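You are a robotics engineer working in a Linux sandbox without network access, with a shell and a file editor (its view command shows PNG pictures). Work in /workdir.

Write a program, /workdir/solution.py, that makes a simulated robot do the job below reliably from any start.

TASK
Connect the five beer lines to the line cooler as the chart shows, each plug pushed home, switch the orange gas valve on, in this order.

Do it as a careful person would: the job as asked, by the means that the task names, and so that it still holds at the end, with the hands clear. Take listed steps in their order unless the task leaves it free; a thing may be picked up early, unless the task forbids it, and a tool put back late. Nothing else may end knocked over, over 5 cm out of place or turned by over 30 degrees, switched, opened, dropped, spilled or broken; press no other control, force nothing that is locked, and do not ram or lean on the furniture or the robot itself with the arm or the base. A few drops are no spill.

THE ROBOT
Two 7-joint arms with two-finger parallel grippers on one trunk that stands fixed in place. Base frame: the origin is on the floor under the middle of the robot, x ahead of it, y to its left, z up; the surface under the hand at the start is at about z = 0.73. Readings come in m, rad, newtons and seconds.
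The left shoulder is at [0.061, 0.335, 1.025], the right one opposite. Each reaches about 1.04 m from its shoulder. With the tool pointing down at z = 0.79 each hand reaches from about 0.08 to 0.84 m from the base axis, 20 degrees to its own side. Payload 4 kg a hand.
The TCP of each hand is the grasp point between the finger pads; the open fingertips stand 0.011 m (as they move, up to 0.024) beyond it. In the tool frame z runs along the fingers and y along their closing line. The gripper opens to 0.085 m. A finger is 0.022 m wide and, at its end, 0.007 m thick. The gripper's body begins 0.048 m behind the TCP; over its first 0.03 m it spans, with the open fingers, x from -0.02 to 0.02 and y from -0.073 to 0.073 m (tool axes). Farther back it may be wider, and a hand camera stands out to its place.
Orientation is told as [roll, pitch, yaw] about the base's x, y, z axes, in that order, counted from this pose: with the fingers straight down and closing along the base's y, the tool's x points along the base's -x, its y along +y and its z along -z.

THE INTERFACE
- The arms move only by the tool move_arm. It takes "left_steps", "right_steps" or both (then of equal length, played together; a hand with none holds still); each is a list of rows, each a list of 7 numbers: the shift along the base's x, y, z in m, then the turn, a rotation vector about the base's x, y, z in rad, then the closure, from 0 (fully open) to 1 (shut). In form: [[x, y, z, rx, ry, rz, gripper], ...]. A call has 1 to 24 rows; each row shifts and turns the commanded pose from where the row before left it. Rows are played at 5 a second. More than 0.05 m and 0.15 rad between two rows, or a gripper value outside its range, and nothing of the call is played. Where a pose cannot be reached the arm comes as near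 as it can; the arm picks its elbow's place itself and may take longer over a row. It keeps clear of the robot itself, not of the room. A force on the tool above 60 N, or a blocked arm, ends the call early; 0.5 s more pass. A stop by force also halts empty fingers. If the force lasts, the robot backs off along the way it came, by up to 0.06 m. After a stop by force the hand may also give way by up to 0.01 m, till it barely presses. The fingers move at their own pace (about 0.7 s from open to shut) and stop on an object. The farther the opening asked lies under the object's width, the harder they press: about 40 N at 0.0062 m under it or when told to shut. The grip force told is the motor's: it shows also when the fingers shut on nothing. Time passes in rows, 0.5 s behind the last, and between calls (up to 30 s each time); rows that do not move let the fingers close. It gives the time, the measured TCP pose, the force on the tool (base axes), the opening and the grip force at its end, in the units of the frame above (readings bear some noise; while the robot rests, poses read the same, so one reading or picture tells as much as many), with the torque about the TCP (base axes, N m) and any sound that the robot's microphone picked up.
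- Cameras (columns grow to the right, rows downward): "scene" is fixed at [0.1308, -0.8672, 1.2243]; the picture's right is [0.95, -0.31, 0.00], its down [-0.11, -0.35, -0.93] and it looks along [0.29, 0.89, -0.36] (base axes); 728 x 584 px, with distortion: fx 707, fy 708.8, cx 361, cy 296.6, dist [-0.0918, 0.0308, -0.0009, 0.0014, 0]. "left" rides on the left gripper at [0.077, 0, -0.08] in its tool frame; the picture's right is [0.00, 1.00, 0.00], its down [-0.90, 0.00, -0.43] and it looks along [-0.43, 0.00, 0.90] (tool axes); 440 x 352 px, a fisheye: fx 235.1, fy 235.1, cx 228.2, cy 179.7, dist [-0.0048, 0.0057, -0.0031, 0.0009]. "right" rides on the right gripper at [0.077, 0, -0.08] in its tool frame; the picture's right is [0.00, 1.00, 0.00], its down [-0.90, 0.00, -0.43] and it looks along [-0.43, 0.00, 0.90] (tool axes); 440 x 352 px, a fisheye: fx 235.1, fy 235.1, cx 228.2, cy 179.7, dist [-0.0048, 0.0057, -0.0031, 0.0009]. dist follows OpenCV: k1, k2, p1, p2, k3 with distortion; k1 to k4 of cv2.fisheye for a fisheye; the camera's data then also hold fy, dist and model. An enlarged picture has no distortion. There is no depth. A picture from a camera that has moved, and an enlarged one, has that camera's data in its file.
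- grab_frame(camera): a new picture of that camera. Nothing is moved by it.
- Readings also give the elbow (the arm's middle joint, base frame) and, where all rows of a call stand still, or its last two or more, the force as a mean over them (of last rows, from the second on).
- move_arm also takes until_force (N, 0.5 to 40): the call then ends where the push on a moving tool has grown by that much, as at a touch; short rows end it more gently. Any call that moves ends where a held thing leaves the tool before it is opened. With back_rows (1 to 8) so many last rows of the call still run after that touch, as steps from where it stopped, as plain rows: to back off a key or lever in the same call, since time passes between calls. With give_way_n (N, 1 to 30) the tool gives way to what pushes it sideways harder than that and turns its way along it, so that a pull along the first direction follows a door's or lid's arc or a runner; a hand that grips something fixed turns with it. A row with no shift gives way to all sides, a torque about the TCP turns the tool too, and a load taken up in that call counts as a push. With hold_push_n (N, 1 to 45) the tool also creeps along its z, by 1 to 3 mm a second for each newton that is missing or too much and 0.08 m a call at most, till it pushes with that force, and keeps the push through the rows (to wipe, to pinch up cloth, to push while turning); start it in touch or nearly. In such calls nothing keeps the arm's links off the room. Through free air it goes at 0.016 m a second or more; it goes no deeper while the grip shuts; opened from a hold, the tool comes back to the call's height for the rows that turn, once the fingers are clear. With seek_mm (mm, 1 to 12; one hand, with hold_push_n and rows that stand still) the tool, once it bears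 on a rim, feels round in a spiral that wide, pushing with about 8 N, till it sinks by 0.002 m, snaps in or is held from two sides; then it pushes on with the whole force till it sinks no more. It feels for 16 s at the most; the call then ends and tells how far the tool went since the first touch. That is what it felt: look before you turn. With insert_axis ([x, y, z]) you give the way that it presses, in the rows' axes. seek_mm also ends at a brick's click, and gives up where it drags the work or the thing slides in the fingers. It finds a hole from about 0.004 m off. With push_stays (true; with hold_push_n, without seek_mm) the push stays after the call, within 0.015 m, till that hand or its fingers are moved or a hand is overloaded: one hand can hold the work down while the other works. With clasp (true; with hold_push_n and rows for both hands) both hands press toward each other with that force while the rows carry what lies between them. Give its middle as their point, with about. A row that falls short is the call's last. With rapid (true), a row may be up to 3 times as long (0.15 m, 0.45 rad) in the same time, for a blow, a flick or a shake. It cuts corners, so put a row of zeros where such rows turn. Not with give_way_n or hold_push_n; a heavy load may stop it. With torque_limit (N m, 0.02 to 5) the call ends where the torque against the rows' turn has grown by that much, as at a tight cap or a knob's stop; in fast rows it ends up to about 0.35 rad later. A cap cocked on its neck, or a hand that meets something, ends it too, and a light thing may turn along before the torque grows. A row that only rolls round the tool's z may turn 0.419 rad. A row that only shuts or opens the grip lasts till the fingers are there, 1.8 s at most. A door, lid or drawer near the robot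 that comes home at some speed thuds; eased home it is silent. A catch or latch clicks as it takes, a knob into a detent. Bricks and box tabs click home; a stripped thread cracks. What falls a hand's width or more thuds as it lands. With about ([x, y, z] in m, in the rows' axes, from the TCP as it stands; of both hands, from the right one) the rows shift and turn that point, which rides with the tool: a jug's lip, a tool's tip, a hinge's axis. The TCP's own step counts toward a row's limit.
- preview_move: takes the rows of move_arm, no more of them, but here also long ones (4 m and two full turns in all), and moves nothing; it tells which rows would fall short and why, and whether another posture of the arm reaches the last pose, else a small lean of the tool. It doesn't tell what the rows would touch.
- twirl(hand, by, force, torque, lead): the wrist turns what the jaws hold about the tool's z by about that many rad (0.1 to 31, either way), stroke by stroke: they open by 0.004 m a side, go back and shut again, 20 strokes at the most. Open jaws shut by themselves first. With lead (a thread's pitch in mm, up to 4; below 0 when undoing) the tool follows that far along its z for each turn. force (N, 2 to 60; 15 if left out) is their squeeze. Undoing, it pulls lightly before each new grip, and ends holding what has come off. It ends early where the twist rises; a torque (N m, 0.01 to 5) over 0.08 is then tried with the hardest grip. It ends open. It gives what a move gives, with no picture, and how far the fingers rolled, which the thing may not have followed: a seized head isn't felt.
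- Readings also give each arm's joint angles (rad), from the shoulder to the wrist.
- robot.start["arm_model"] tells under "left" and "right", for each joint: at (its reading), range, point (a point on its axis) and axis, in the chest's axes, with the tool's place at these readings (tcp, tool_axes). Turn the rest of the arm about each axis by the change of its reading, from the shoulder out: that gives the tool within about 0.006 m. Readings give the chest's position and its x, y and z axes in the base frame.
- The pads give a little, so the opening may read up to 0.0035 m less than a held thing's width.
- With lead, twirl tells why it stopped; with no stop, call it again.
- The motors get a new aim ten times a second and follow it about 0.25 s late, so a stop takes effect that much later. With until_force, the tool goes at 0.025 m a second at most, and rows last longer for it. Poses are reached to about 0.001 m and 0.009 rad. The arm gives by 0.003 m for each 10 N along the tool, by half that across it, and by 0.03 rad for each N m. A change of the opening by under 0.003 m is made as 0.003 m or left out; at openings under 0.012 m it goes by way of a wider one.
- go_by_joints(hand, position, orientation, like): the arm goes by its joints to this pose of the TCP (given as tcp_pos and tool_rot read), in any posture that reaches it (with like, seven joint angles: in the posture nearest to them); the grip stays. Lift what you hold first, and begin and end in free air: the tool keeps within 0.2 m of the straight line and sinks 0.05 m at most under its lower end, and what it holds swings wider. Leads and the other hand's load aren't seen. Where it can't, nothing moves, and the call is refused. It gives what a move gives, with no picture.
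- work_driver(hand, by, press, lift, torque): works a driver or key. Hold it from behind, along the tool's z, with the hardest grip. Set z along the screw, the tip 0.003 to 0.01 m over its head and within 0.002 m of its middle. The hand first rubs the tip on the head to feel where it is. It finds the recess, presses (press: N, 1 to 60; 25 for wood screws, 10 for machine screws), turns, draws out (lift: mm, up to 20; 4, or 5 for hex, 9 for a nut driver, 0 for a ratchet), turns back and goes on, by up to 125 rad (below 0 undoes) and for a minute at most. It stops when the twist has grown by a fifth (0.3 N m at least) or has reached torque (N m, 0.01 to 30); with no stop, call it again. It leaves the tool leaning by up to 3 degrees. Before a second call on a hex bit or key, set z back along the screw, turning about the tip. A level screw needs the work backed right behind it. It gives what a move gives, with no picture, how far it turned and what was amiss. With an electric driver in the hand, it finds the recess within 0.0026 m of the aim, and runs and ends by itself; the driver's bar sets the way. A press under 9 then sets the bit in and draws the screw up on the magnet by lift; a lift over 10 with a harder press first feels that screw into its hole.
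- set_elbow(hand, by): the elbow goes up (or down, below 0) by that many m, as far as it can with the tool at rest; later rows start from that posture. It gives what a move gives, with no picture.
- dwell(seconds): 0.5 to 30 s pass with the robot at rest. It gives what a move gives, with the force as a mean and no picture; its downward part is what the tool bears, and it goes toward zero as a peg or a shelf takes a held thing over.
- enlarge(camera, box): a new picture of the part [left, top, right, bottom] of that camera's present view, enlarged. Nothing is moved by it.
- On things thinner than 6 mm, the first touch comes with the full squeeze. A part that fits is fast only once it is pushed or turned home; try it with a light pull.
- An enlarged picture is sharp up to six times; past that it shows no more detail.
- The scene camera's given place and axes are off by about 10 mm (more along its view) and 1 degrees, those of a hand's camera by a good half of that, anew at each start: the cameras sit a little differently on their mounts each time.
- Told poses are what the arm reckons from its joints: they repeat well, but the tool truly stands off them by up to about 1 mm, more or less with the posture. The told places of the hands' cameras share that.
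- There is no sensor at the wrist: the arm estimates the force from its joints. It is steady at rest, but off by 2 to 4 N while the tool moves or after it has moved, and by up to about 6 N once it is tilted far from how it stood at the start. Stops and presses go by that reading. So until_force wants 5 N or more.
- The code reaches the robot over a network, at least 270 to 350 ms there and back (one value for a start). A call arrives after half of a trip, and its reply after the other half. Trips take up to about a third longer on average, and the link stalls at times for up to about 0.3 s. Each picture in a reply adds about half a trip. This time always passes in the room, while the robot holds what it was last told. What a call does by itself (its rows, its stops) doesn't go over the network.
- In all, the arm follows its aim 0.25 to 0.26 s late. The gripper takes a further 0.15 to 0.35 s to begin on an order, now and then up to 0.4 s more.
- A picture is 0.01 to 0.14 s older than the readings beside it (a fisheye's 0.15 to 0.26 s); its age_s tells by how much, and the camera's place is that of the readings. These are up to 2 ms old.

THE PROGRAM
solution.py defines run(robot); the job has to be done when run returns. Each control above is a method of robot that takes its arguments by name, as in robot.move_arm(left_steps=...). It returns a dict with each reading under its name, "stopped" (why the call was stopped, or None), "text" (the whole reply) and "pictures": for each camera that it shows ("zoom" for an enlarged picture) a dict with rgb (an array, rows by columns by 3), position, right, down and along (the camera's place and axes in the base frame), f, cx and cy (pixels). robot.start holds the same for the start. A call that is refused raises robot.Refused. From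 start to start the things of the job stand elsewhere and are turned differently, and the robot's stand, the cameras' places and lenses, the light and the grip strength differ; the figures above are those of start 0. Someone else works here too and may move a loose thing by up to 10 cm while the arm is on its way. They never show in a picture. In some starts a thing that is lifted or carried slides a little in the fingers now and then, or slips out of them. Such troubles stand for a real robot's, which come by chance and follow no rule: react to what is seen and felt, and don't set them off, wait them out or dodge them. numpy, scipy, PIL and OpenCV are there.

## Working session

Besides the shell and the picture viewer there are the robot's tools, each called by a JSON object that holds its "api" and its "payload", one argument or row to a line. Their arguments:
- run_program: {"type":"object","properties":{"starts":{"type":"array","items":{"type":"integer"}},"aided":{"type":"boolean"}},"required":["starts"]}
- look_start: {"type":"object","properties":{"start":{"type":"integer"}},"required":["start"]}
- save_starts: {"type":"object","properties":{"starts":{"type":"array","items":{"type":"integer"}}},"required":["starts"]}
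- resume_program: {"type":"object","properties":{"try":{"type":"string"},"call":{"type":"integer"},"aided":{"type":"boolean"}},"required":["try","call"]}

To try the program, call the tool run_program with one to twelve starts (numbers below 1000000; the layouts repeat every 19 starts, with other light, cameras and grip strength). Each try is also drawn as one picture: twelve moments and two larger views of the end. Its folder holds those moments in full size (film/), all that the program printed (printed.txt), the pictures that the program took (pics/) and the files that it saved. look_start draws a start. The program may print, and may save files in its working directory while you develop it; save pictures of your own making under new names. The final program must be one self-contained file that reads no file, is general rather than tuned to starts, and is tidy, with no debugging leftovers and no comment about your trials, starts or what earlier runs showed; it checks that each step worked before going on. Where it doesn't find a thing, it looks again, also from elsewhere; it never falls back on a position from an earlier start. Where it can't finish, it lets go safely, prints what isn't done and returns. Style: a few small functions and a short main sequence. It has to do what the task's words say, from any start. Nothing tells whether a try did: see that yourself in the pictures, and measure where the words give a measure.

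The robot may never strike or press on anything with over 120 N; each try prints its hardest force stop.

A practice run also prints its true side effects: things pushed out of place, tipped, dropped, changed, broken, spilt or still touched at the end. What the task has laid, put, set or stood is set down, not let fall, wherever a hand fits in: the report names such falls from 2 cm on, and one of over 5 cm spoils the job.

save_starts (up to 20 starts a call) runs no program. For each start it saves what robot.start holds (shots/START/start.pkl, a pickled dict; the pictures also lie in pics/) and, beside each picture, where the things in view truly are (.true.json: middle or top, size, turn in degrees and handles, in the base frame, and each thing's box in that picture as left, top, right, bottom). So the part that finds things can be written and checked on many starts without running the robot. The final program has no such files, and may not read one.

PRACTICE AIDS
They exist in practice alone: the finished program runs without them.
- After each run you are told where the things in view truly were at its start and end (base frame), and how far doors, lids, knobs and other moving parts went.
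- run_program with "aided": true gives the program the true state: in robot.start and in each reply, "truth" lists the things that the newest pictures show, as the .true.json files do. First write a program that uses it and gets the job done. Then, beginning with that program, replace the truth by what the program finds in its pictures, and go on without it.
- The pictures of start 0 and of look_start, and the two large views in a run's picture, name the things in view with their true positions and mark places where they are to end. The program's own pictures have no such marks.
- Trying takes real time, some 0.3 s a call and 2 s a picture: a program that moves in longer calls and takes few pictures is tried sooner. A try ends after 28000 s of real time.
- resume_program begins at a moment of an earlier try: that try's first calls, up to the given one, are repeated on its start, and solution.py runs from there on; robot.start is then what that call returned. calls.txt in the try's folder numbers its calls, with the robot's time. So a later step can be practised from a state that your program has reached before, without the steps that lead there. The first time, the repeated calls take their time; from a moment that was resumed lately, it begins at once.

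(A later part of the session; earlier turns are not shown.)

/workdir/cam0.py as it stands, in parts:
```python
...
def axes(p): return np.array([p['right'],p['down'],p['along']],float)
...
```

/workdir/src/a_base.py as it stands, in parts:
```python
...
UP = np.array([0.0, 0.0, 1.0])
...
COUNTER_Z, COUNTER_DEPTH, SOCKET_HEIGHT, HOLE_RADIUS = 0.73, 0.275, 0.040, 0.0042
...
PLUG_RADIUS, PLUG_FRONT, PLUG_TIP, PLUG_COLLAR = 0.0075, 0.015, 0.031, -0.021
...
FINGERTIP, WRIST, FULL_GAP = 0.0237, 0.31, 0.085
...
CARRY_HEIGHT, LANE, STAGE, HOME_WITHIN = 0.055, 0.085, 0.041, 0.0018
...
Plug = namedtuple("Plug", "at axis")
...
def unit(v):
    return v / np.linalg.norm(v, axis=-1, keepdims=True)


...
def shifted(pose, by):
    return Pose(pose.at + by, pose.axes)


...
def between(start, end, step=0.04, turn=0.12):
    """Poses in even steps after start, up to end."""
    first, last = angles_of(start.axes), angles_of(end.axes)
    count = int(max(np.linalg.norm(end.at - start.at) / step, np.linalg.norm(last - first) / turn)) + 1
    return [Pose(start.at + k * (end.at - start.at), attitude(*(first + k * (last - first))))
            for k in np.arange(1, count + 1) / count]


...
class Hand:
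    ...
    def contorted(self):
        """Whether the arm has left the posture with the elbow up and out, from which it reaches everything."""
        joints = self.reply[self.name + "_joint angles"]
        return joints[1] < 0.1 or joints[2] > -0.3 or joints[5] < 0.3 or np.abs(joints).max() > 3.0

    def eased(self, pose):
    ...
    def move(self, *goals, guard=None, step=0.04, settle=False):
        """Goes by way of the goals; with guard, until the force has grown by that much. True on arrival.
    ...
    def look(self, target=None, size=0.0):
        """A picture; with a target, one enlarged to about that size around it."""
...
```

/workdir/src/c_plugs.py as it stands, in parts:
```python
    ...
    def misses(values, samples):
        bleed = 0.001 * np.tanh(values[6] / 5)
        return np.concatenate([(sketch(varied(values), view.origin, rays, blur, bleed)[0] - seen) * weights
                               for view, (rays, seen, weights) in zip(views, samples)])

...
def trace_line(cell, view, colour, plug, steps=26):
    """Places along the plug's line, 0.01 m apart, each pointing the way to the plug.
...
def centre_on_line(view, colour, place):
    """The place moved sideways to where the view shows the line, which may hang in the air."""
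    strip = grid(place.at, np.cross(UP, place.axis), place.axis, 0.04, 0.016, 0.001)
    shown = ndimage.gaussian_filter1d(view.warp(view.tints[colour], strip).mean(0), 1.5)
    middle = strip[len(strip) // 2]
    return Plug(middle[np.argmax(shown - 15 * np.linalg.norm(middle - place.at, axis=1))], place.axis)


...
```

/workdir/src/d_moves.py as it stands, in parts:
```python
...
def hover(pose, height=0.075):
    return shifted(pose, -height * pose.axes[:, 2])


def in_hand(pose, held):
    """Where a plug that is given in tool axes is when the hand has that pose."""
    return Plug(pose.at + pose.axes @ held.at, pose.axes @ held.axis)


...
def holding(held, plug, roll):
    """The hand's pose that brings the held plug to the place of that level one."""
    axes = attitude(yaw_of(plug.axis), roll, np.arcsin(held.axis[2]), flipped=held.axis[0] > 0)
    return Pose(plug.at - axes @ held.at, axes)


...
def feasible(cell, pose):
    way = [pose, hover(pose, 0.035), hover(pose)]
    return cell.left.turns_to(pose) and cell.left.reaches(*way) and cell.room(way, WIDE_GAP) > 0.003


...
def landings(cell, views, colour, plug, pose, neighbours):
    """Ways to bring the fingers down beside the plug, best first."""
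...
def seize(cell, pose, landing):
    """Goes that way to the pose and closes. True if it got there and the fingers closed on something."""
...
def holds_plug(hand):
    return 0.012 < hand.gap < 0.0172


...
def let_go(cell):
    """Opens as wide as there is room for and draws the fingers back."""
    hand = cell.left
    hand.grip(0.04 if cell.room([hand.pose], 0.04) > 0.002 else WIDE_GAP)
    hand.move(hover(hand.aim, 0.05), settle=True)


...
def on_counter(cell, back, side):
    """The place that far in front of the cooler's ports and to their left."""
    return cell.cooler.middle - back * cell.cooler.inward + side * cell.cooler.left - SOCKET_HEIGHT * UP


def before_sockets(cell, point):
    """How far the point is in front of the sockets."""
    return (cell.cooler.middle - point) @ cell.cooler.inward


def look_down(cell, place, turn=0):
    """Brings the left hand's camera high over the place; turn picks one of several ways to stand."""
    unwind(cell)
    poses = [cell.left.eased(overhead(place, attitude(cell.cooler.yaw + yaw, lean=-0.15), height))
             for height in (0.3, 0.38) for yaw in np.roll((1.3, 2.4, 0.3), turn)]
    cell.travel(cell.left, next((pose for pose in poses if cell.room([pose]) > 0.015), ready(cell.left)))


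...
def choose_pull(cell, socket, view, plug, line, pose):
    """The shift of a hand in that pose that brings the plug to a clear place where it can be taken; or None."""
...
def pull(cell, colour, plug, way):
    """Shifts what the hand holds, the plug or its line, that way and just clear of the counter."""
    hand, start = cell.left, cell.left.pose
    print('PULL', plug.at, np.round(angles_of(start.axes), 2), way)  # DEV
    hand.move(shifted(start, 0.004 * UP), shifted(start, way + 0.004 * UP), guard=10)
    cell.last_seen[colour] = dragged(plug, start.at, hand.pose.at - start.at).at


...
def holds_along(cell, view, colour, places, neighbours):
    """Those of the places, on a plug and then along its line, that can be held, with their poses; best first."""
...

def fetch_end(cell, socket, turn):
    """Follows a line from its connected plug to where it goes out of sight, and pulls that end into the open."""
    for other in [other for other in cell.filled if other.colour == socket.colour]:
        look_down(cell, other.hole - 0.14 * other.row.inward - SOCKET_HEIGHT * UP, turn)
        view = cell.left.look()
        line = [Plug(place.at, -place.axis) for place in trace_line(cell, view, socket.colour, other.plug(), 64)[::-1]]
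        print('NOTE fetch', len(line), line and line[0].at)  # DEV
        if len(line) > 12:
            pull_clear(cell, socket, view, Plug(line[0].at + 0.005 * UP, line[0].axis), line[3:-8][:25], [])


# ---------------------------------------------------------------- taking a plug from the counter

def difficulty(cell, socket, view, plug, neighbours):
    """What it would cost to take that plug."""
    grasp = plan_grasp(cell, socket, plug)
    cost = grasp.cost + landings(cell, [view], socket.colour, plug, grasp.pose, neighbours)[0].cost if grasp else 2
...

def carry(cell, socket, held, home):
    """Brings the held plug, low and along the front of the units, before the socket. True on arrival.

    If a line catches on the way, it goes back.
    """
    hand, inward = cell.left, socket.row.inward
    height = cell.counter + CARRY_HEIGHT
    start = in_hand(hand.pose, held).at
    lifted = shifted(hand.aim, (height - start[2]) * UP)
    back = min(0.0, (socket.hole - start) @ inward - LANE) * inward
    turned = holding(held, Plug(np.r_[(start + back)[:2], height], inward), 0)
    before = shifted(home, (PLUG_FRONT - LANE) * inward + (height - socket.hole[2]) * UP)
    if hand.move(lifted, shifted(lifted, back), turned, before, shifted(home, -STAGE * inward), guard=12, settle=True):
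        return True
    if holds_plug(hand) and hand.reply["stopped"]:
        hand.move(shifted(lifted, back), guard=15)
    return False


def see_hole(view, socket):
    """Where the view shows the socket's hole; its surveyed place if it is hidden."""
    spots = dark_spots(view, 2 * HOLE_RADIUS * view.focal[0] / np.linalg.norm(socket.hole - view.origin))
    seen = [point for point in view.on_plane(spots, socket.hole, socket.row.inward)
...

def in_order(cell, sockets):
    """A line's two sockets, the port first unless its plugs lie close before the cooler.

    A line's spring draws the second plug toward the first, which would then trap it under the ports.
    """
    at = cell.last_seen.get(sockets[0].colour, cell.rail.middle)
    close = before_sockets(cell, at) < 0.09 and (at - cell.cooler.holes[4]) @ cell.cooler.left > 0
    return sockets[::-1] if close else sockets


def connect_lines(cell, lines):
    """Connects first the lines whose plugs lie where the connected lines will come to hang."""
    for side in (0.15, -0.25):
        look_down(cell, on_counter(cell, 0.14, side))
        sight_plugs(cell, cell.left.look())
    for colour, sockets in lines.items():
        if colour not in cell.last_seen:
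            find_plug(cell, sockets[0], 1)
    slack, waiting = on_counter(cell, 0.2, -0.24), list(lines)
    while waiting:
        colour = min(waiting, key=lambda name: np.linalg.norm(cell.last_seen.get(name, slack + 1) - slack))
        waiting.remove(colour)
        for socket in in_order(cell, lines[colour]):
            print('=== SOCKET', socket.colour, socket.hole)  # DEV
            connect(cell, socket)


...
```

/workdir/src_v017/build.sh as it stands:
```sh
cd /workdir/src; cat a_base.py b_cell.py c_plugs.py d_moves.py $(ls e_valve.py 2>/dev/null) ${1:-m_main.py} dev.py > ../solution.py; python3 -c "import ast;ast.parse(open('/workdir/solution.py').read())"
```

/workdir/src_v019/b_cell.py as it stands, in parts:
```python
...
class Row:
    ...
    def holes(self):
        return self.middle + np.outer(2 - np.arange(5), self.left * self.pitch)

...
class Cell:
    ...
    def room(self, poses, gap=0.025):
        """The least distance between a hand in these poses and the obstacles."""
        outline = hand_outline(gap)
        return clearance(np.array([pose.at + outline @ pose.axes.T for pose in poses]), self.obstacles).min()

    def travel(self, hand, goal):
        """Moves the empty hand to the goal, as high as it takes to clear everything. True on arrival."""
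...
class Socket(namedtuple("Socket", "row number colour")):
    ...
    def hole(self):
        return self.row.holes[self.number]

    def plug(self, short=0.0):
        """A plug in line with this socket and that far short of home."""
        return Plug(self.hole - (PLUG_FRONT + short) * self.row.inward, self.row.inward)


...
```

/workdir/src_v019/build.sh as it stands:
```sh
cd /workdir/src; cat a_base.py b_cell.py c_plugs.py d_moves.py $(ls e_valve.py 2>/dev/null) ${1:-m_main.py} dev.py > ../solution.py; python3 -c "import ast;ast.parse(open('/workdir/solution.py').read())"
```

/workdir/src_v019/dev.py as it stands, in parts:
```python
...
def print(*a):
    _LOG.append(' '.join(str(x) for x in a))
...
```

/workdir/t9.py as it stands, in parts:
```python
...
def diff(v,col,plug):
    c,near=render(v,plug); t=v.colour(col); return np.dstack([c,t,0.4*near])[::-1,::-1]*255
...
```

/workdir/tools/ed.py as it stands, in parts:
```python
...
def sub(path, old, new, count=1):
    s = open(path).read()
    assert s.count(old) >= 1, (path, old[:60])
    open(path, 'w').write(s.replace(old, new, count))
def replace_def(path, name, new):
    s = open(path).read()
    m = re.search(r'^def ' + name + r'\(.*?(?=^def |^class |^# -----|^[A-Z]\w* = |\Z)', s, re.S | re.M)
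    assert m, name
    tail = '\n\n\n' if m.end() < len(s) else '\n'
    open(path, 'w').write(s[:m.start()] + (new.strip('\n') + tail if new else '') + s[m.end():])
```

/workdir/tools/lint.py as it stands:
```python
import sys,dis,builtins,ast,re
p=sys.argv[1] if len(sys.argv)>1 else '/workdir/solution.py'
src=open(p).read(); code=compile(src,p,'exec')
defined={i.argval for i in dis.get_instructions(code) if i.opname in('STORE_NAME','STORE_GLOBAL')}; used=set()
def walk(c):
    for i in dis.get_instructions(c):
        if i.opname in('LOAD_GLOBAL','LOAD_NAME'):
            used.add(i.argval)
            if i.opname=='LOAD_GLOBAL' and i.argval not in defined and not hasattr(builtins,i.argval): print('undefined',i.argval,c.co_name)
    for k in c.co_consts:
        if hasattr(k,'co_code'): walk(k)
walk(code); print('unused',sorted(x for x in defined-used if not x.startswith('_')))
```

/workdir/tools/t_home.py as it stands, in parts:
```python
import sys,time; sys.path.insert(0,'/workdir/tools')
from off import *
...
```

View /workdir/v/a.png

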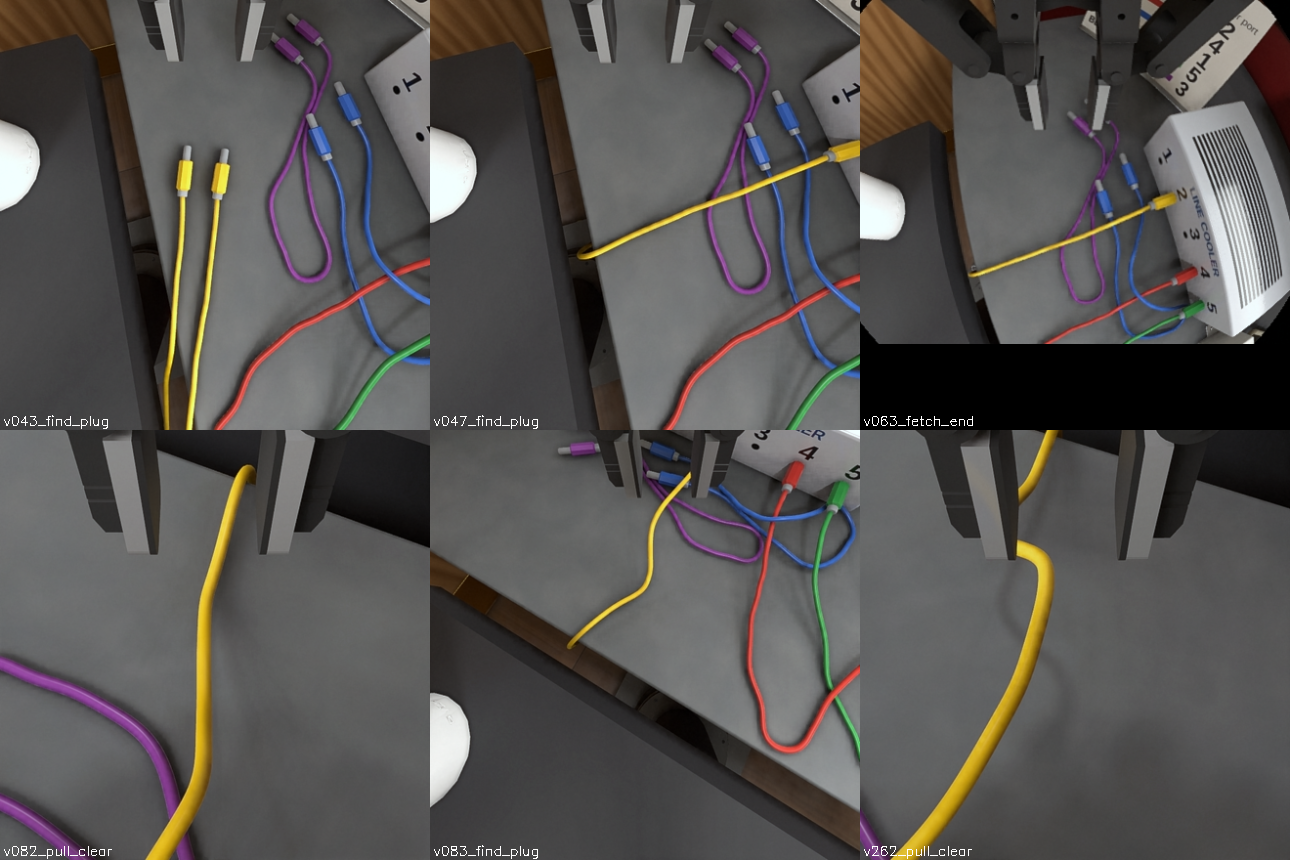

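```bash
cd /workdir; python3 - <<'EOF'
import re,glob,numpy as np
for run in sorted(glob.glob('runs/01[89]_*')+glob.glob('runs/020_*')):
    S=[];lean=0
    for l in open(run+'/log.txt'):
        if m:=re.match(r'   m(\d+) \S+ (\w+) l n.* sw (\S+)',l):
            S.append((float(m[3]),m[2],m[1])); lean+='leant' in l
    a=np.array([s[0] for s in S]); k=a.argmax()
    print(run[5:],f'max {a.max():.2f} {S[k][1]} min {a.min():.2f} p90 {np.percentile(a,90):.2f} >1.0: {(a>1.0).sum()} maxstep {np.diff(a).max():.2f} leant {lean}')
EOF
awk '/PIC v134/,/PIC v140/' runs/020_start9/log.txt | grep " m" | cut -c1-170
```

```text
018_start1 max 0.77 sight_socket min -0.07 p90 0.63 >1.0: 0 maxstep 0.49 leant 0
018_start10 max 0.83 sight_socket min -0.41 p90 0.70 >1.0: 0 maxstep 1.12 leant 0
018_start11 max 1.01 survey_row min -0.36 p90 0.67 >1.0: 1 maxstep 0.71 leant 0
018_start4 max 0.91 sight_socket min 0.01 p90 0.71 >1.0: 0 maxstep 0.57 leant 0
018_start6 max 0.89 look_down min -0.36 p90 0.63 >1.0: 0 maxstep 0.67 leant 0
018_start7 max 0.99 sight_socket min -0.54 p90 0.84 >1.0: 0 maxstep 1.26 leant 0
018_start8 max 1.00 survey_row min -0.16 p90 0.71 >1.0: 0 maxstep 0.86 leant 0
018_start9 max 1.39 look_down min -0.25 p90 0.99 >1.0: 32 maxstep 0.98 leant 0
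019_start13 max 0.99 pull_clear min -0.43 p90 0.78 >1.0: 0 maxstep 1.14 leant 0
019_start14 max 0.88 sight_socket min -0.37 p90 0.70 >1.0: 0 maxstep 1.09 leant 0
019_start16 max 1.03 look_down min -0.02 p90 0.88 >1.0: 1 maxstep 0.73 leant 0
019_start17 max 1.32 look_down min -0.09 p90 1.05 >1.0: 46 maxstep 0.81 leant 0
019_start18 max 0.82 look_down min -0.13 p90 0.67 >1.0: 0 maxstep 0.70 leant 0
019_start6 max 0.83 look_down min -0.54 p90 0.62 >1.0: 0 maxstep 1.04 leant 0
019_start8 max 1.44 look_down min -0.83 p90 1.08 >1.0: 57 maxstep 1.51 leant 0
019_start9 max 1.84 look_down min -0.13 p90 1.36 >1.0: 87 maxstep 0.86 leant 7
020_start0 max 0.86 seize min -0.37 p90 0.67 >1.0: 0 maxstep 1.09 leant 0
020_start12 max 0.95 survey_row min -0.27 p90 0.61 >1.0: 0 maxstep 1.01 leant 0
020_start13 max 0.91 sight_socket min -0.50 p90 0.67 >1.0: 0 maxstep 1.22 leant 0
020_start14 max 0.87 sight_socket min -0.48 p90 0.69 >1.0: 0 maxstep 1.20 leant 0
020_start15 max 0.87 sight_socket min -0.58 p90 0.60 >1.0: 0 maxstep 1.16 leant 0
020_start16 max 0.78 survey_row min -0.37 p90 0.66 >1.0: 0 maxstep 1.09 leant 0
020_start17 max 1.66 look_down min -0.29 p90 1.19 >1.0: 62 maxstep 1.02 leant 0
020_start5 max 1.51 look_down min -0.34 p90 1.28 >1.0: 85 maxstep 0.94 leant 0
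020_start9 max 1.64 look_down min -0.23 p90 1.16 >1.0: 60 maxstep 0.92 leant 6
   m343 773.6 look_down l n22 [0.3995 0.2608 0.94  ] [ 0.29  0.   -0.14] e [1.1 0.1 0.7] F [-0.1 -1.6 -1.6] 0.0245 sw 1.39   
   m346 781.4 pull_clear l n25 [0.2861 0.206  0.8284] [ 2.79  0.   -0.01] e [ 0.6 -0.1 -1.1] F [-0.4  1.6  0.9] 0.0245 sw 0.45   
   m348 783.7 seize l n5 [0.2856 0.2074 0.8121] [ 2.79 -0.    0.01] e [-0.3  0.3  0.1] F [-0.1 -0.7  0. ] 0.0245 sw 0.45   
   m349 787.9 seize l n17 [0.286  0.2071 0.755 ] [ 2.79  0.   -0.  ] e [0.1 0.  0.5] F [-0.2  1.   1. ] 0.0245 sw 0.35   
   m350 789.9 seize l n3 [0.2859 0.2072 0.755 ] [ 2.79  0.   -0.  ] e [0.  0.1 0.5] F [-0.1  1.1  0.8] 0.0031 sw 0.35   
   m351 793.2 pull l n3 [0.3334 0.1707 0.7596] [ 2.79  0.   -0.01] e [-0.3 -0.3  0.6] F [-2.8  2.1  0.2] 0.0031 sw 0.45   
   m352 795.2 let_go l n3 [0.3331 0.1708 0.7597] [ 2.79  0.   -0.01] e [-0.6 -0.2  0.7] F [-2.6  1.9  0.2] 0.04 sw 0.45   
   m353 796.8 let_go l n4 [0.3337 0.1716 0.8092] [ 2.79  0.   -0.01] e [0.1 0.4 0.2] F [-0.9  0.2 -1.9] 0.04 sw 0.5   
   m354 800.4 look_down l n9 [0.2103 0.2458 0.9399] [ 2.4   0.   -0.16] e [ 0.2 -0.5  0.2] F [-0.9 -0.2 -0.8] 0.0239 sw 0.8   
   m357 806.4 look_down l n7 [0.2993 0.186  0.9395] [ 2.39 -0.   -0.15] e [-0.   0.3  0.2] F [0.2 0.8 1.1] 0.0239 sw 0.57   
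```

```bash
cd /workdir; cp -r src src_v020; cat > /tmp/e5.py <<'EOF'
import sys; sys.path.insert(0,'/workdir/tools')
from ed import *
A='/workdir/src/a_base.py'; D='/workdir/src/d_moves.py'
sub(A,'''        joints = self.reply[self.name + "_joint angles"]
        return joints[1] < 0.1 or joints[2] > -0.3 or joints[5] < 0.3 or np.abs(joints).max() > 3.0
''','''        joints, elbow = self.reply[self.name + "_joint angles"], self.reply[self.name + "_elbow"] - self.shoulder
        to_wrist = self.pose.at - WRIST * self.pose.axes[:, 2] - self.shoulder
        upright = unit(np.cross(elbow, to_wrist)) @ unit(np.cross(UP, to_wrist)) > np.cos(1.0)
        return not upright or joints[1] < 0.1 or joints[2] > -0.3 or joints[5] < 0.3 or np.abs(joints).max() > 3.0
''')
replace_def(D,'pull_clear','''
def take_hold(cell, view, colour, place, pose, neighbours):
    """Hovers over a place on a plug or a line, looks again and closes on it. True if the fingers hold something."""
    cell.travel(cell.left, hover(pose))
    views = [view, cell.left.look(place.at, 0.15)]
    centred = centre_on_line(views[1], colour, place)
    pose = shifted(pose, centred.at - place.at)
    print('HOLD', place.at, np.round(1000 * (centred.at - place.at)))  # DEV
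    cell.misses.append(place.at)
    return feasible(cell, pose) and seize(cell, pose, landings(cell, views, colour, centred, pose, neighbours)[0])


def pull_clear(cell, socket, view, plug, line, neighbours):
    """Pulls a plug that can't be taken where it lies to a better place, by its body or else by its line."""
    for place, pose in holds_along(cell, view, socket.colour, [plug, *line[1::2]], neighbours):
        if (way := choose_pull(cell, socket, view, plug, line, pose)) is not None:
            if take_hold(cell, view, socket.colour, place, pose, neighbours):
                pull(cell, socket.colour, plug, way)
            return let_go(cell)
    print('NOTE no hold', len(line))  # DEV


def hoist(cell, socket, anchor):
    """Swings the held line up over its connected plug, which draws its hanging end onto the counter, and down aside."""
    hand, start, out = cell.left, cell.left.pose, -anchor.row.inward
    tether = start.at + FINGERTIP * start.axes[:, 2] - (anchor.hole + (PLUG_FRONT - PLUG_COLLAR) * out)
    side = unit(socket.hole - anchor.hole)
    for way in (unit(tether) + UP, UP, UP + side + 0.3 * out, side + 0.45 * out):
        goal = shifted(start, (np.linalg.norm(tether) - 0.03) * unit(way) - tether)
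        if cell.room(between(hand.aim, goal, 0.02)) > 0.005:
            hand.move(goal, guard=10)
    cell.last_seen[socket.colour] = anchor.hole + 0.18 * out
''')
replace_def(D,'fetch_end','''
def fetch_end(cell, socket, turn):
    """Follows a line from its connected plug to where it goes out of sight, and brings that end into the open."""
    for anchor in [other for other in cell.filled if other.colour == socket.colour]:
        look_down(cell, anchor.hole - 0.14 * anchor.row.inward - SOCKET_HEIGHT * UP, turn)
        view = cell.left.look()
        line = [Plug(place.at, -place.axis) for place in trace_line(cell, view, socket.colour, anchor.plug(), 64)[::-1]]
        print('NOTE fetch', len(line), line and line[0].at)  # DEV
        if len(line) > 12 and before_sockets(cell, line[0].at) < COUNTER_DEPTH - 0.025:
            pull_clear(cell, socket, view, Plug(line[0].at + 0.005 * UP, line[0].axis), line[3:-8][:25], [])
        elif len(line) > 12:
            for place, pose in holds_along(cell, view, socket.colour, line[:10], [])[:1]:
                if take_hold(cell, view, socket.colour, place, pose, []):
                    hoist(cell, socket, anchor)
                let_go(cell)
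''')
replace_def(D,'carry','''
def carry(cell, socket, held, home):
    """Brings the held plug, low and along the front of the units, before the socket. True on arrival.

    It turns the plug while towing it, which keeps the line from swinging over the counter's edge.
    If a line catches on the way, it goes back.
    """
    hand, inward, left = cell.left, socket.row.inward, socket.row.left
    height = cell.counter + CARRY_HEIGHT
    start = in_hand(hand.pose, held)
    lifted = shifted(hand.aim, (height - start.at[2]) * UP)
    to_lane, aside = (socket.hole - start.at) @ inward - LANE, (socket.hole - start.at) @ left
    clear = shifted(lifted, min(to_lane, 0) * inward)
    towed = start.at + to_lane * inward + aside * (aside * (start.axis @ left) > 0) * left
    turned = holding(held, Plug(np.r_[towed[:2], height], inward), 0)
    before = shifted(home, (PLUG_FRONT - LANE) * inward + (height - socket.hole[2]) * UP)
    if hand.move(lifted, clear, turned, before, shifted(home, -STAGE * inward), guard=12, settle=True):
        return True
    if holds_plug(hand) and hand.reply["stopped"]:
        hand.move(clear, guard=15)
    return False
''')
replace_def(D,'in_order','''
def in_order(cell, sockets):
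    """A line's two sockets, the port first unless its plugs lie close before the cooler.

    A line's spring draws the second plug toward the first, which would then trap it under the ports.
    """
    at = cell.last_seen.get(sockets[0].colour, cell.rail.middle)
    close = before_sockets(cell, at) < 0.09 and (at - cell.cooler.holes[4]) @ cell.cooler.left > 0
    return sockets[::-1] if close else sockets


def urgency(cell, colour):
    """Lines go first whose plugs connected lines would cover: before the rail, then right under the ports.

    Among equals it is the one nearest to the counter's edge, which another line could sweep off.
    """
    at = cell.last_seen.get(colour, on_counter(cell, 0, 1))
    back, side = before_sockets(cell, at), (at - cell.cooler.middle) @ cell.cooler.left
    return side < -0.12, back < 0.09 and side < 0.13, back
''')
sub(D,'''    """Connects first the lines whose plugs lie where the connected lines will come to hang."""
''','')
sub(D,'''    slack, waiting = on_counter(cell, 0.2, -0.24), list(lines)
    while waiting:
        colour = min(waiting, key=lambda name: np.linalg.norm(cell.last_seen.get(name, slack + 1) - slack))
''','''    waiting = list(lines)
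    while waiting:
        colour = max(waiting, key=lambda name: urgency(cell, name))
''')
sub(D,'back < 0.09 and side < 0.13, back','back < 0.09 and -0.12 < side < 0.13, back')
EOF
python3 /tmp/e5.py; python3 tools/resume.py 020_start9 62 1
```

```text
['  PIC v062_find_plug call 203\n']
```

{"api": "resume_program", "payload": {
  "try": "020_start9",
  "call": 180,
  "aided": true
}}

```text
start 9: the program ran to its end; ended at 558 s after 62 calls; force stops 0; side effects: none; picture: runs/021_start9/film.png
truly, at the start (base frame, m): yellow line middle [0.227, 0.097, 0.733]; yellow plug middle [0.249, 0.253, 0.737], turned -14.0 degrees; yellow plug middle [0.284, 0.244, 0.737], turned -14.0 degrees; red line middle [0.296, -0.237, 0.733]; red plug middle [0.277, -0.091, 0.737], turned 27.0 degrees; red plug middle [0.311, -0.079, 0.737], turned -163.0 degrees; blue line middle [0.389, 0.131, 0.755]; blue plug middle [0.395, 0.269, 0.738], turned -2.0 degrees; blue plug middle [0.43, 0.265, 0.738], turned -6.0 degrees; green line middle [0.43, -0.131, 0.733]; green plug middle [0.395, 0.018, 0.737], turned 22.0 degrees; green plug middle [0.431, 0.029, 0.738], turned 161.0 degrees; purple line middle [0.378, 0.255, 0.733]; purple plug middle [0.398, 0.382, 0.737], turned -159.0 degrees; purple plug middle [0.43, 0.398, 0.737], turned 31.0 degrees; orange gas valve middle [0.372, -0.361, 0.784], turned to 0.0 degrees (shut 0.0, open 90.0)
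truly, at the end (base frame, m): yellow line middle [0.353, 0.11, 0.758]; yellow plug middle [0.467, -0.029, 0.77], turned -91.0 degrees; yellow plug middle [0.467, 0.24, 0.77], turned -89.0 degrees; red line middle [0.328, 0.041, 0.746]; red plug middle [0.467, 0.14, 0.77], turned -18.0 degrees; red plug middle [0.467, -0.09, 0.77], turned 87.0 degrees; blue line middle [0.413, 0.144, 0.742]; blue plug middle [0.396, 0.269, 0.738], turned 3.0 degrees; blue plug middle [0.441, 0.296, 0.738], turned 4.0 degrees; green line middle [0.333, -0.055, 0.746]; green plug middle [0.467, 0.09, 0.77], turned 86.0 degrees; green plug middle [0.467, -0.21, 0.77], turned -82.0 degrees; purple line middle [0.378, 0.255, 0.733]; purple plug middle [0.398, 0.382, 0.738], turned -158.0 degrees; orange gas valve middle [0.372, -0.361, 0.784], turned to 0.0 degrees (shut 0.0, open 90.0); piston middle [0.382, -0.63, 0.787], turned -90.0 degrees
truly, parts that move: orange gas valve turns from 0 (shut) to 90 (open) degrees: 0 at the start, 0 to 0 on the way, 0 at the end
SUCCESS
takes 2 rims 0 heard []
```

```bash
cd /workdir; python3 tools/digest.py 021_start9 | cut -c1-250; grep -E "hoist|let_go" runs/021_start9/log.txt | cut -c1-200 | head; ls runs/021_start9 | grep pkl | tail -8
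```

```text
=== SOCKET yellow -0.02
 v16/c25 NOTFOUND
NOTE fetch 26 [0.198  0.2149 0.7328]
 HOLD [0.21 0.21 0.73] [ 0. -2. 0.] gap4
 v19/c40 0.236,0.318 y122 ci w(0,0,0,0.024,0.0) h h push-23. True
SUCCESS
   m33 468.3 hoist l n5 [0.2977 0.226  0.9198] [3.34 0.   0.2 ] e [-0.6  0.8  0.8] F [-0.5  2.2 -1.3] 0.0037 sw 0.19   
   m34 475.7 hoist l n5 [0.445  0.2433 0.987 ] [3.34 0.   0.2 ] e [-0.6  0.9 -0.7] F [-1.   1.6 -2.3] 0.0037 sw 0.3   
   m35 482.5 hoist l n4 [0.4055 0.1083 0.9281] [3.34 0.   0.2 ] e [0.1 0.2 0.1] F [ 1.7  1.5 -0.1] 0.0037 sw 0.34   
   m36 489.4 hoist l n4 [0.365  0.0655 0.7934] [3.34 0.   0.2 ] e [-0.8  0.5 -0.3] F [0.6 1.6 2.4] 0.0037 sw 0.36   
   m37 491.3 let_go l n3 [0.3652 0.0654 0.7936] [3.34 0.   0.2 ] e [-0.6  0.4 -0.1] F [0.6 1.8 2.3] 0.0397 sw 0.36   
   m38 492.9 let_go l n4 [0.3758 0.0673 0.8431] [3.34 0.   0.2 ] e [0.3 0.3 0.4] F [-0.8  2.1 -0.6] 0.0397 sw 0.37   
   m60 553.0 let_go l n3 [ 0.4563 -0.0285  0.7897] [-0.03 -0.    0.32] e [0.2 0.3 0.3] F [0.1 0.5 0.8] 0.0245 sw 0.7   
   m61 554.5 let_go l n4 [ 0.4403 -0.0281  0.8374] [-0.03 -0.    0.32] e [0.1 0.1 0.6] F [-0.5  0.  -1. ] 0.0245 sw 0.69   
v015_find_plug.pkl
v016_find_plug.pkl
v017_fetch_end.pkl
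v018_take_hold.pkl
v019_find_plug.pkl
v020_close_in.pkl
v021_pick_up.pkl
v022_take_aim.pkl
```

```bash
cd /workdir; python3 - <<'EOF'
import sys; sys.path.insert(0,'/workdir/tools')
from ed import *
sub('/workdir/src/d_moves.py','(unit(tether) + UP, UP, UP + side','(unit(tether) + UP, UP - 0.3 * out, UP + side')
EOF
cd src; sh build.sh; python3 ../tools/lint.py
```

```text
unused []
```

{"api": "run_program", "payload": {
  "starts": [5,9,17,2,7,11,3,18],
  "aided": true
}}

```text
start 5: the program ran to its end; ended at 1798 s after 679 calls; force stops 0; side effects: none; picture: runs/022_start5/film.png
truly, at the start (base frame, m): yellow line middle [0.36, 0.253, 0.738]; yellow plug middle [0.243, 0.356, 0.738], turned 60.0 degrees; yellow plug middle [0.264, 0.374, 0.739], turned 7.0 degrees; red line middle [0.248, -0.137, 0.733]; red plug middle [0.271, 0.019, 0.737], turned -9.0 degrees; red plug middle [0.306, 0.01, 0.737], turned 161.0 degrees; blue line middle [0.381, 0.29, 0.734]; blue plug middle [0.396, 0.435, 0.737], turned 158.0 degrees; blue plug middle [0.431, 0.448, 0.737], turned 167.0 degrees; green line middle [0.425, -0.125, 0.733]; green plug middle [0.412, 0.027, 0.737], turned -175.0 degrees; green plug middle [0.448, 0.033, 0.737], turned 12.0 degrees; purple line middle [0.327, 0.239, 0.734]; purple plug middle [0.324, 0.401, 0.737], turned 172.0 degrees; purple plug middle [0.347, 0.388, 0.738], turned -44.0 degrees; orange gas valve middle [0.372, -0.311, 0.784], turned to 0.0 degrees (shut 0.0, open 90.0)
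truly, at the end (base frame, m): yellow line middle [0.424, 0.155, 0.769]; yellow plug middle [0.467, 0.02, 0.77], turned 88.0 degrees; yellow plug middle [0.466, 0.29, 0.77], turned -91.0 degrees; red line middle [0.323, 0.076, 0.745]; red plug middle [0.467, 0.19, 0.77], turned -31.0 degrees; red plug middle [0.467, -0.04, 0.77], turned 78.0 degrees; blue line middle [0.412, 0.104, 0.773]; blue plug middle [0.467, -0.1, 0.77], turned -92.0 degrees; blue plug middle [0.467, 0.339, 0.77], turned -88.0 degrees; green line middle [0.403, 0.049, 0.776]; green plug middle [0.467, 0.14, 0.77], turned 83.0 degrees; green plug middle [0.467, -0.159, 0.77], turned 92.0 degrees; purple line middle [0.414, 0.014, 0.778]; purple plug middle [0.467, 0.24, 0.77], turned 122.0 degrees; purple plug middle [0.467, -0.219, 0.77], turned 92.0 degrees; orange gas valve middle [0.348, -0.335, 0.784], turned to 89.0 degrees (shut 0.0, open 90.0)
truly, parts that move: orange gas valve turns from 0 (shut) to 90 (open) degrees: 0 at the start, 0 to 89 on the way, 89 at the end
=== AMISS green [ 0.4765 -0.1602  0.7695]
SUCCESS
takes 29 rims 2 heard []

start 9: the program ran to its end; ended at 845 s after 371 calls; force stops 0; side effects: none; picture: runs/022_start9/film.png
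truly, at the start (base frame, m): yellow line middle [0.227, 0.097, 0.733]; yellow plug middle [0.249, 0.253, 0.737], turned -14.0 degrees; yellow plug middle [0.284, 0.244, 0.737], turned -14.0 degrees; red line middle [0.296, -0.237, 0.733]; red plug middle [0.277, -0.091, 0.737], turned 27.0 degrees; red plug middle [0.311, -0.079, 0.737], turned -163.0 degrees; blue line middle [0.389, 0.131, 0.755]; blue plug middle [0.395, 0.269, 0.738], turned -2.0 degrees; blue plug middle [0.43, 0.265, 0.738], turned -6.0 degrees; green line middle [0.43, -0.131, 0.733]; green plug middle [0.395, 0.018, 0.737], turned 22.0 degrees; green plug middle [0.431, 0.029, 0.738], turned 161.0 degrees; purple line middle [0.378, 0.255, 0.733]; purple plug middle [0.398, 0.382, 0.737], turned -159.0 degrees; purple plug middle [0.43, 0.398, 0.737], turned 31.0 degrees; orange gas valve middle [0.372, -0.361, 0.784], turned to 0.0 degrees (shut 0.0, open 90.0)
truly, at the end (base frame, m): yellow line middle [0.344, 0.104, 0.757]; yellow plug middle [0.467, -0.03, 0.77], turned -91.0 degrees; yellow plug middle [0.467, 0.24, 0.77], turned -90.0 degrees; red line middle [0.33, -0.001, 0.746]; red plug middle [0.467, 0.14, 0.77], turned -62.0 degrees; red plug middle [0.467, -0.09, 0.77], turned 86.0 degrees; blue line middle [0.385, 0.07, 0.762]; blue plug middle [0.467, -0.149, 0.77], turned -91.0 degrees; blue plug middle [0.467, 0.29, 0.77], turned 90.0 degrees; green line middle [0.334, -0.05, 0.746]; green plug middle [0.467, 0.09, 0.77], turned 84.0 degrees; green plug middle [0.467, -0.21, 0.77], turned -85.0 degrees; purple line middle [0.386, -0.037, 0.768]; purple plug middle [0.467, -0.27, 0.77], turned 93.0 degrees; purple plug middle [0.467, 0.19, 0.77], turned -90.0 degrees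; orange gas valve middle [0.348, -0.384, 0.784], turned to 88.8 degrees (shut 0.0, open 90.0)
truly, parts that move: orange gas valve turns from 0 (shut) to 90 (open) degrees: 0 at the start, 0 to 88.8 on the way, 88.8 at the end
SUCCESS
takes 15 rims 0 heard []

start 17: the program ran to its end; ended at 754 s after 315 calls; force stops 0; side effects: none; picture: runs/022_start17/film.png
truly, at the start (base frame, m): yellow line middle [0.385, 0.367, 0.737]; yellow plug middle [0.293, 0.491, 0.737], turned -154.0 degrees; yellow plug middle [0.325, 0.508, 0.737], turned 30.0 degrees; red line middle [0.254, -0.023, 0.72]; red plug middle [0.284, 0.131, 0.737], turned -21.0 degrees; red plug middle [0.318, 0.117, 0.737], turned -22.0 degrees; blue line middle [0.496, 0.325, 0.733]; blue plug middle [0.483, 0.467, 0.737], turned -158.0 degrees; blue plug middle [0.516, 0.482, 0.737], turned 28.0 degrees; green line middle [0.48, -0.087, 0.733]; green plug middle [0.42, 0.053, 0.737], turned -155.0 degrees; green plug middle [0.451, 0.07, 0.737], turned 32.0 degrees; purple line middle [0.335, 0.281, 0.733]; purple plug middle [0.368, 0.435, 0.737], turned 158.0 degrees; purple plug middle [0.402, 0.424, 0.737], turned -13.0 degrees; orange gas valve middle [0.422, -0.261, 0.784], turned to 0.0 degrees (shut 0.0, open 90.0)
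truly, at the end (base frame, m): yellow line middle [0.433, 0.208, 0.76]; yellow plug middle [0.517, 0.07, 0.77], turned -89.0 degrees; yellow plug middle [0.517, 0.34, 0.77], turned -66.0 degrees; red line middle [0.386, 0.081, 0.747]; red plug middle [0.517, 0.24, 0.77], turned -89.0 degrees; red plug middle [0.517, 0.01, 0.77], turned -89.0 degrees; blue line middle [0.415, 0.176, 0.753]; blue plug middle [0.517, 0.39, 0.77], turned -99.0 degrees; blue plug middle [0.517, -0.05, 0.77], turned 93.0 degrees; green line middle [0.384, 0.056, 0.745]; green plug middle [0.517, 0.19, 0.77], turned 80.0 degrees; green plug middle [0.517, -0.109, 0.77], turned 80.0 degrees; purple line middle [0.448, 0.057, 0.766]; purple plug middle [0.517, -0.169, 0.77], turned -93.0 degrees; purple plug middle [0.517, 0.29, 0.77], turned -88.0 degrees; orange gas valve middle [0.398, -0.285, 0.784], turned to 89.9 degrees (shut 0.0, open 90.0)
truly, parts that move: orange gas valve turns from 0 (shut) to 90 (open) degrees: 0 at the start, 0 to 89.9 on the way, 89.9 at the end
SUCCESS
takes 11 rims 0 heard []

start 2: the program ran to its end; ended at 845 s after 417 calls; force stops 0; side effects: none; picture: runs/022_start2/film.png
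truly, at the start (base frame, m): yellow line middle [0.229, 0.257, 0.733]; yellow plug middle [0.246, 0.414, 0.737], turned -9.0 degrees; yellow plug middle [0.281, 0.406, 0.737], turned -11.0 degrees; red line middle [0.403, -0.134, 0.767]; red plug middle [0.27, -0.058, 0.737], turned -119.0 degrees; red plug middle [0.3, -0.027, 0.737], turned -140.0 degrees; blue line middle [0.441, 0.217, 0.733]; blue plug middle [0.406, 0.365, 0.737], turned -166.0 degrees; blue plug middle [0.44, 0.376, 0.737], turned 21.0 degrees; green line middle [0.416, -0.148, 0.733]; green plug middle [0.385, -0.017, 0.737], turned -146.0 degrees; green plug middle [0.414, 0.004, 0.737], turned 40.0 degrees; purple line middle [0.332, 0.15, 0.733]; purple plug middle [0.322, 0.308, 0.737], turned 171.0 degrees; purple plug middle [0.358, 0.306, 0.737], turned 2.0 degrees; orange gas valve middle [0.372, -0.311, 0.784], turned to 0.0 degrees (shut 0.0, open 90.0)
truly, at the end (base frame, m): yellow line middle [0.261, 0.264, 0.733]; yellow plug middle [0.245, 0.419, 0.738], turned 163.0 degrees; yellow plug middle [0.28, 0.421, 0.738], turned 1.0 degrees; red line middle [0.423, 0.011, 0.775]; red plug middle [0.467, 0.19, 0.77], turned 94.0 degrees; red plug middle [0.463, -0.039, 0.77], turned 89.0 degrees; blue line middle [0.441, 0.217, 0.733]; blue plug middle [0.406, 0.365, 0.737], turned -166.0 degrees; blue plug middle [0.44, 0.376, 0.737], turned 21.0 degrees; green line middle [0.424, -0.152, 0.733]; green plug middle [0.391, -0.033, 0.738], turned -132.0 degrees; green plug middle [0.403, -0.01, 0.738], turned -142.0 degrees; purple line middle [0.341, 0.13, 0.733]; purple plug middle [0.332, 0.284, 0.738], turned 170.0 degrees; purple plug middle [0.356, 0.289, 0.738], turned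 4.0 degrees; orange gas valve middle [0.372, -0.311, 0.784], turned to 0.0 degrees (shut 0.0, open 90.0)
truly, parts that move: orange gas valve turns from 0 (shut) to 90 (open) degrees: 0 at the start, 0 to 0 on the way, 0 at the end
FAILED the red line could not be connected
takes 5 rims 1 heard []

start 7: the program ran to its end; ended at 781 s after 331 calls; force stops 0; side effects: none; picture: runs/022_start7/film.png
truly, at the start (base frame, m): yellow line middle [0.251, 0.226, 0.733]; yellow plug middle [0.232, 0.383, 0.737], turned 174.0 degrees; yellow plug middle [0.268, 0.383, 0.737], turned 5.0 degrees; red line middle [0.286, -0.202, 0.733]; red plug middle [0.244, -0.087, 0.737], turned 20.0 degrees; red plug middle [0.279, -0.079, 0.737], turned -172.0 degrees; blue line middle [0.422, 0.278, 0.733]; blue plug middle [0.392, 0.433, 0.737], turned 178.0 degrees; blue plug middle [0.427, 0.436, 0.737], turned 9.0 degrees; green line middle [0.416, -0.178, 0.742]; green plug middle [0.377, -0.048, 0.737], turned 154.0 degrees; green plug middle [0.409, -0.064, 0.737], turned 154.0 degrees; purple line middle [0.386, 0.159, 0.733]; purple plug middle [0.315, 0.3, 0.737], turned -167.0 degrees; purple plug middle [0.349, 0.312, 0.737], turned 25.0 degrees; orange gas valve middle [0.372, -0.311, 0.784], turned to 0.0 degrees (shut 0.0, open 90.0)
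truly, at the end (base frame, m): yellow line middle [0.345, 0.156, 0.749]; yellow plug middle [0.467, 0.02, 0.77], turned -84.0 degrees; yellow plug middle [0.467, 0.29, 0.77], turned 88.0 degrees; red line middle [0.344, 0.045, 0.744]; red plug middle [0.467, 0.19, 0.77], turned 65.0 degrees; red plug middle [0.467, -0.04, 0.77], turned -64.0 degrees; blue line middle [0.367, 0.116, 0.756]; blue plug middle [0.467, 0.34, 0.77], turned -98.0 degrees; blue plug middle [0.467, -0.099, 0.77], turned 59.0 degrees; green line middle [0.365, -0.015, 0.752]; green plug middle [0.467, 0.14, 0.77], turned 90.0 degrees; green plug middle [0.467, -0.16, 0.77], turned 89.0 degrees; purple line middle [0.389, 0.012, 0.762]; purple plug middle [0.467, -0.219, 0.77], turned 90.0 degrees; purple plug middle [0.467, 0.24, 0.77], turned 89.0 degrees; orange gas valve middle [0.348, -0.335, 0.784], turned to 90.0 degrees (shut 0.0, open 90.0)
truly, parts that move: orange gas valve turns from 0 (shut) to 90 (open) degrees: 0 at the start, 0 to 90 on the way, 90 at the end
SUCCESS
takes 13 rims 0 heard []

start 11: the program ran to its end; ended at 984 s after 403 calls; force stops 0; side effects: none; picture: runs/022_start11/film.png
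truly, at the start (base frame, m): yellow line middle [0.409, 0.361, 0.733]; yellow plug middle [0.369, 0.514, 0.737], turned -177.0 degrees; yellow plug middle [0.404, 0.517, 0.737], turned 10.0 degrees; red line middle [0.403, -0.06, 0.736]; red plug middle [0.246, -0.019, 0.737], turned -10.0 degrees; red plug middle [0.301, 0.065, 0.738], turned -60.0 degrees; blue line middle [0.479, 0.233, 0.733]; blue plug middle [0.461, 0.394, 0.737], turned 178.0 degrees; blue plug middle [0.497, 0.386, 0.737], turned 5.0 degrees; green line middle [0.356, -0.048, 0.733]; green plug middle [0.418, 0.097, 0.737], turned -32.0 degrees; green plug middle [0.449, 0.077, 0.737], turned 146.0 degrees; purple line middle [0.412, 0.192, 0.739]; purple plug middle [0.323, 0.321, 0.739], turned 17.0 degrees; purple plug middle [0.406, 0.35, 0.738], turned -12.0 degrees; orange gas valve middle [0.422, -0.261, 0.784], turned to 0.0 degrees (shut 0.0, open 90.0)
truly, at the end (base frame, m): yellow line middle [0.392, 0.205, 0.752]; yellow plug middle [0.517, 0.07, 0.77], turned -112.0 degrees; yellow plug middle [0.517, 0.34, 0.77], turned -81.0 degrees; red line middle [0.475, 0.071, 0.771]; red plug middle [0.517, 0.24, 0.77], turned 84.0 degrees; red plug middle [0.517, 0.01, 0.77], turned 90.0 degrees; blue line middle [0.428, 0.171, 0.755]; blue plug middle [0.517, -0.05, 0.77], turned 81.0 degrees; blue plug middle [0.517, 0.39, 0.77], turned 90.0 degrees; green line middle [0.383, 0.039, 0.747]; green plug middle [0.517, 0.19, 0.77], turned 38.0 degrees; green plug middle [0.517, -0.11, 0.77], turned -78.0 degrees; purple line middle [0.47, 0.058, 0.767]; purple plug middle [0.517, 0.289, 0.77], turned -88.0 degrees; purple plug middle [0.517, -0.17, 0.77], turned -91.0 degrees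; orange gas valve middle [0.398, -0.285, 0.784], turned to 89.9 degrees (shut 0.0, open 90.0)
truly, parts that move: orange gas valve turns from 0 (shut) to 90 (open) degrees: 0 at the start, 0 to 89.9 on the way, 89.9 at the end
solution.py:715: RuntimeWarning: divide by zero encountered in divide
  aside = np.abs(np.cross(rays, plug.axis) @ offset) / sine
solution.py:716: RuntimeWarning: divide by zero encountered in divide
  along = (offset @ plug.axis - slant * (rays @ offset)) / sine ** 2
solution.py:723: RuntimeWarning: invalid value encountered in multiply
  inside = np.minimum(radius - aside, np.minimum(along - first, last - along) * sine + chord)
SUCCESS
takes 15 rims 0 heard []

start 3: the program ran to its end; ended at 722 s after 300 calls; force stops 0; side effects: none; picture: runs/022_start3/film.png
truly, at the start (base frame, m): yellow line middle [0.37, 0.308, 0.735]; yellow plug middle [0.334, 0.452, 0.737], turned -158.0 degrees; yellow plug middle [0.367, 0.467, 0.737], turned 146.0 degrees; red line middle [0.35, -0.092, 0.733]; red plug middle [0.298, 0.057, 0.737], turned 19.0 degrees; red plug middle [0.336, 0.065, 0.738], turned 132.0 degrees; blue line middle [0.47, 0.154, 0.733]; blue plug middle [0.461, 0.312, 0.737], turned 170.0 degrees; blue plug middle [0.497, 0.309, 0.737], turned 2.0 degrees; green line middle [0.434, -0.15, 0.733]; green plug middle [0.39, -0.002, 0.737], turned 179.0 degrees; green plug middle [0.426, 0.001, 0.737], turned 8.0 degrees; purple line middle [0.354, 0.207, 0.733]; purple plug middle [0.372, 0.364, 0.737], turned 161.0 degrees; purple plug middle [0.407, 0.355, 0.737], turned -10.0 degrees; orange gas valve middle [0.422, -0.311, 0.784], turned to 0.0 degrees (shut 0.0, open 90.0)
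truly, at the end (base frame, m): yellow line middle [0.393, 0.155, 0.752]; yellow plug middle [0.517, 0.02, 0.77], turned -92.0 degrees; red line middle [0.378, 0.047, 0.747]; red plug middle [0.517, 0.19, 0.77], turned 9.0 degrees; red plug middle [0.517, -0.04, 0.77], turned -85.0 degrees; blue line middle [0.435, 0.123, 0.756]; blue plug middle [0.517, -0.1, 0.77], turned 88.0 degrees; blue plug middle [0.517, 0.34, 0.77], turned 91.0 degrees; green line middle [0.383, -0.001, 0.748]; green plug middle [0.517, 0.14, 0.77], turned 82.0 degrees; green plug middle [0.517, -0.16, 0.77], turned -80.0 degrees; purple line middle [0.433, 0.011, 0.766]; purple plug middle [0.517, -0.22, 0.77], turned 72.0 degrees; purple plug middle [0.517, 0.24, 0.77], turned 26.0 degrees; orange gas valve middle [0.398, -0.335, 0.784], turned to 90.0 degrees (shut 0.0, open 90.0); clear barrel middle [0.432, -0.68, 0.77], turned -90.0 degrees
truly, parts that move: orange gas valve turns from 0 (shut) to 90 (open) degrees: 0 at the start, 0 to 90 on the way, 90 at the end
SUCCESS
takes 10 rims 2 heard []

start 18: the program ran to its end; ended at 837 s after 338 calls; force stops 0; side effects: none; picture: runs/022_start18/film.png
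truly, at the start (base frame, m): yellow line middle [0.296, 0.107, 0.739]; yellow plug middle [0.22, 0.243, 0.738], turned -7.0 degrees; yellow plug middle [0.268, 0.259, 0.737], turned -172.0 degrees; red line middle [0.299, -0.287, 0.733]; red plug middle [0.257, -0.171, 0.737], turned 42.0 degrees; red plug middle [0.288, -0.153, 0.737], turned -153.0 degrees; blue line middle [0.32, 0.087, 0.737]; blue plug middle [0.388, 0.232, 0.737], turned -29.0 degrees; blue plug middle [0.42, 0.205, 0.737], turned -33.0 degrees; green line middle [0.404, -0.258, 0.733]; green plug middle [0.365, -0.116, 0.737], turned 151.0 degrees; green plug middle [0.4, -0.126, 0.737], turned -13.0 degrees; purple line middle [0.32, 0.149, 0.733]; purple plug middle [0.33, 0.3, 0.737], turned -6.0 degrees; purple plug middle [0.346, 0.307, 0.737], turned 15.0 degrees; orange gas valve middle [0.372, -0.411, 0.784], turned to 0.0 degrees (shut 0.0, open 90.0)
truly, at the end (base frame, m): yellow line middle [0.377, 0.02, 0.761]; yellow plug middle [0.467, -0.08, 0.77], turned -91.0 degrees; yellow plug middle [0.467, 0.19, 0.77], turned -92.0 degrees; red line middle [0.35, -0.07, 0.747]; red plug middle [0.467, 0.09, 0.77], turned 13.0 degrees; red plug middle [0.467, -0.14, 0.77], turned 80.0 degrees; blue line middle [0.383, 0.016, 0.756]; blue plug middle [0.467, 0.24, 0.77], turned -87.0 degrees; blue plug middle [0.467, -0.199, 0.77], turned -90.0 degrees; green line middle [0.354, -0.122, 0.748]; green plug middle [0.467, 0.04, 0.77], turned -80.0 degrees; green plug middle [0.467, -0.26, 0.77], turned 75.0 degrees; purple line middle [0.378, -0.084, 0.753]; purple plug middle [0.467, -0.32, 0.77], turned 89.0 degrees; purple plug middle [0.467, 0.14, 0.77], turned -86.0 degrees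; orange gas valve middle [0.348, -0.435, 0.784], turned to 89.8 degrees (shut 0.0, open 90.0)
truly, parts that move: orange gas valve turns from 0 (shut) to 90 (open) degrees: 0 at the start, 0 to 89.8 on the way, 89.8 at the end
SUCCESS
takes 12 rims 2 heard []
```

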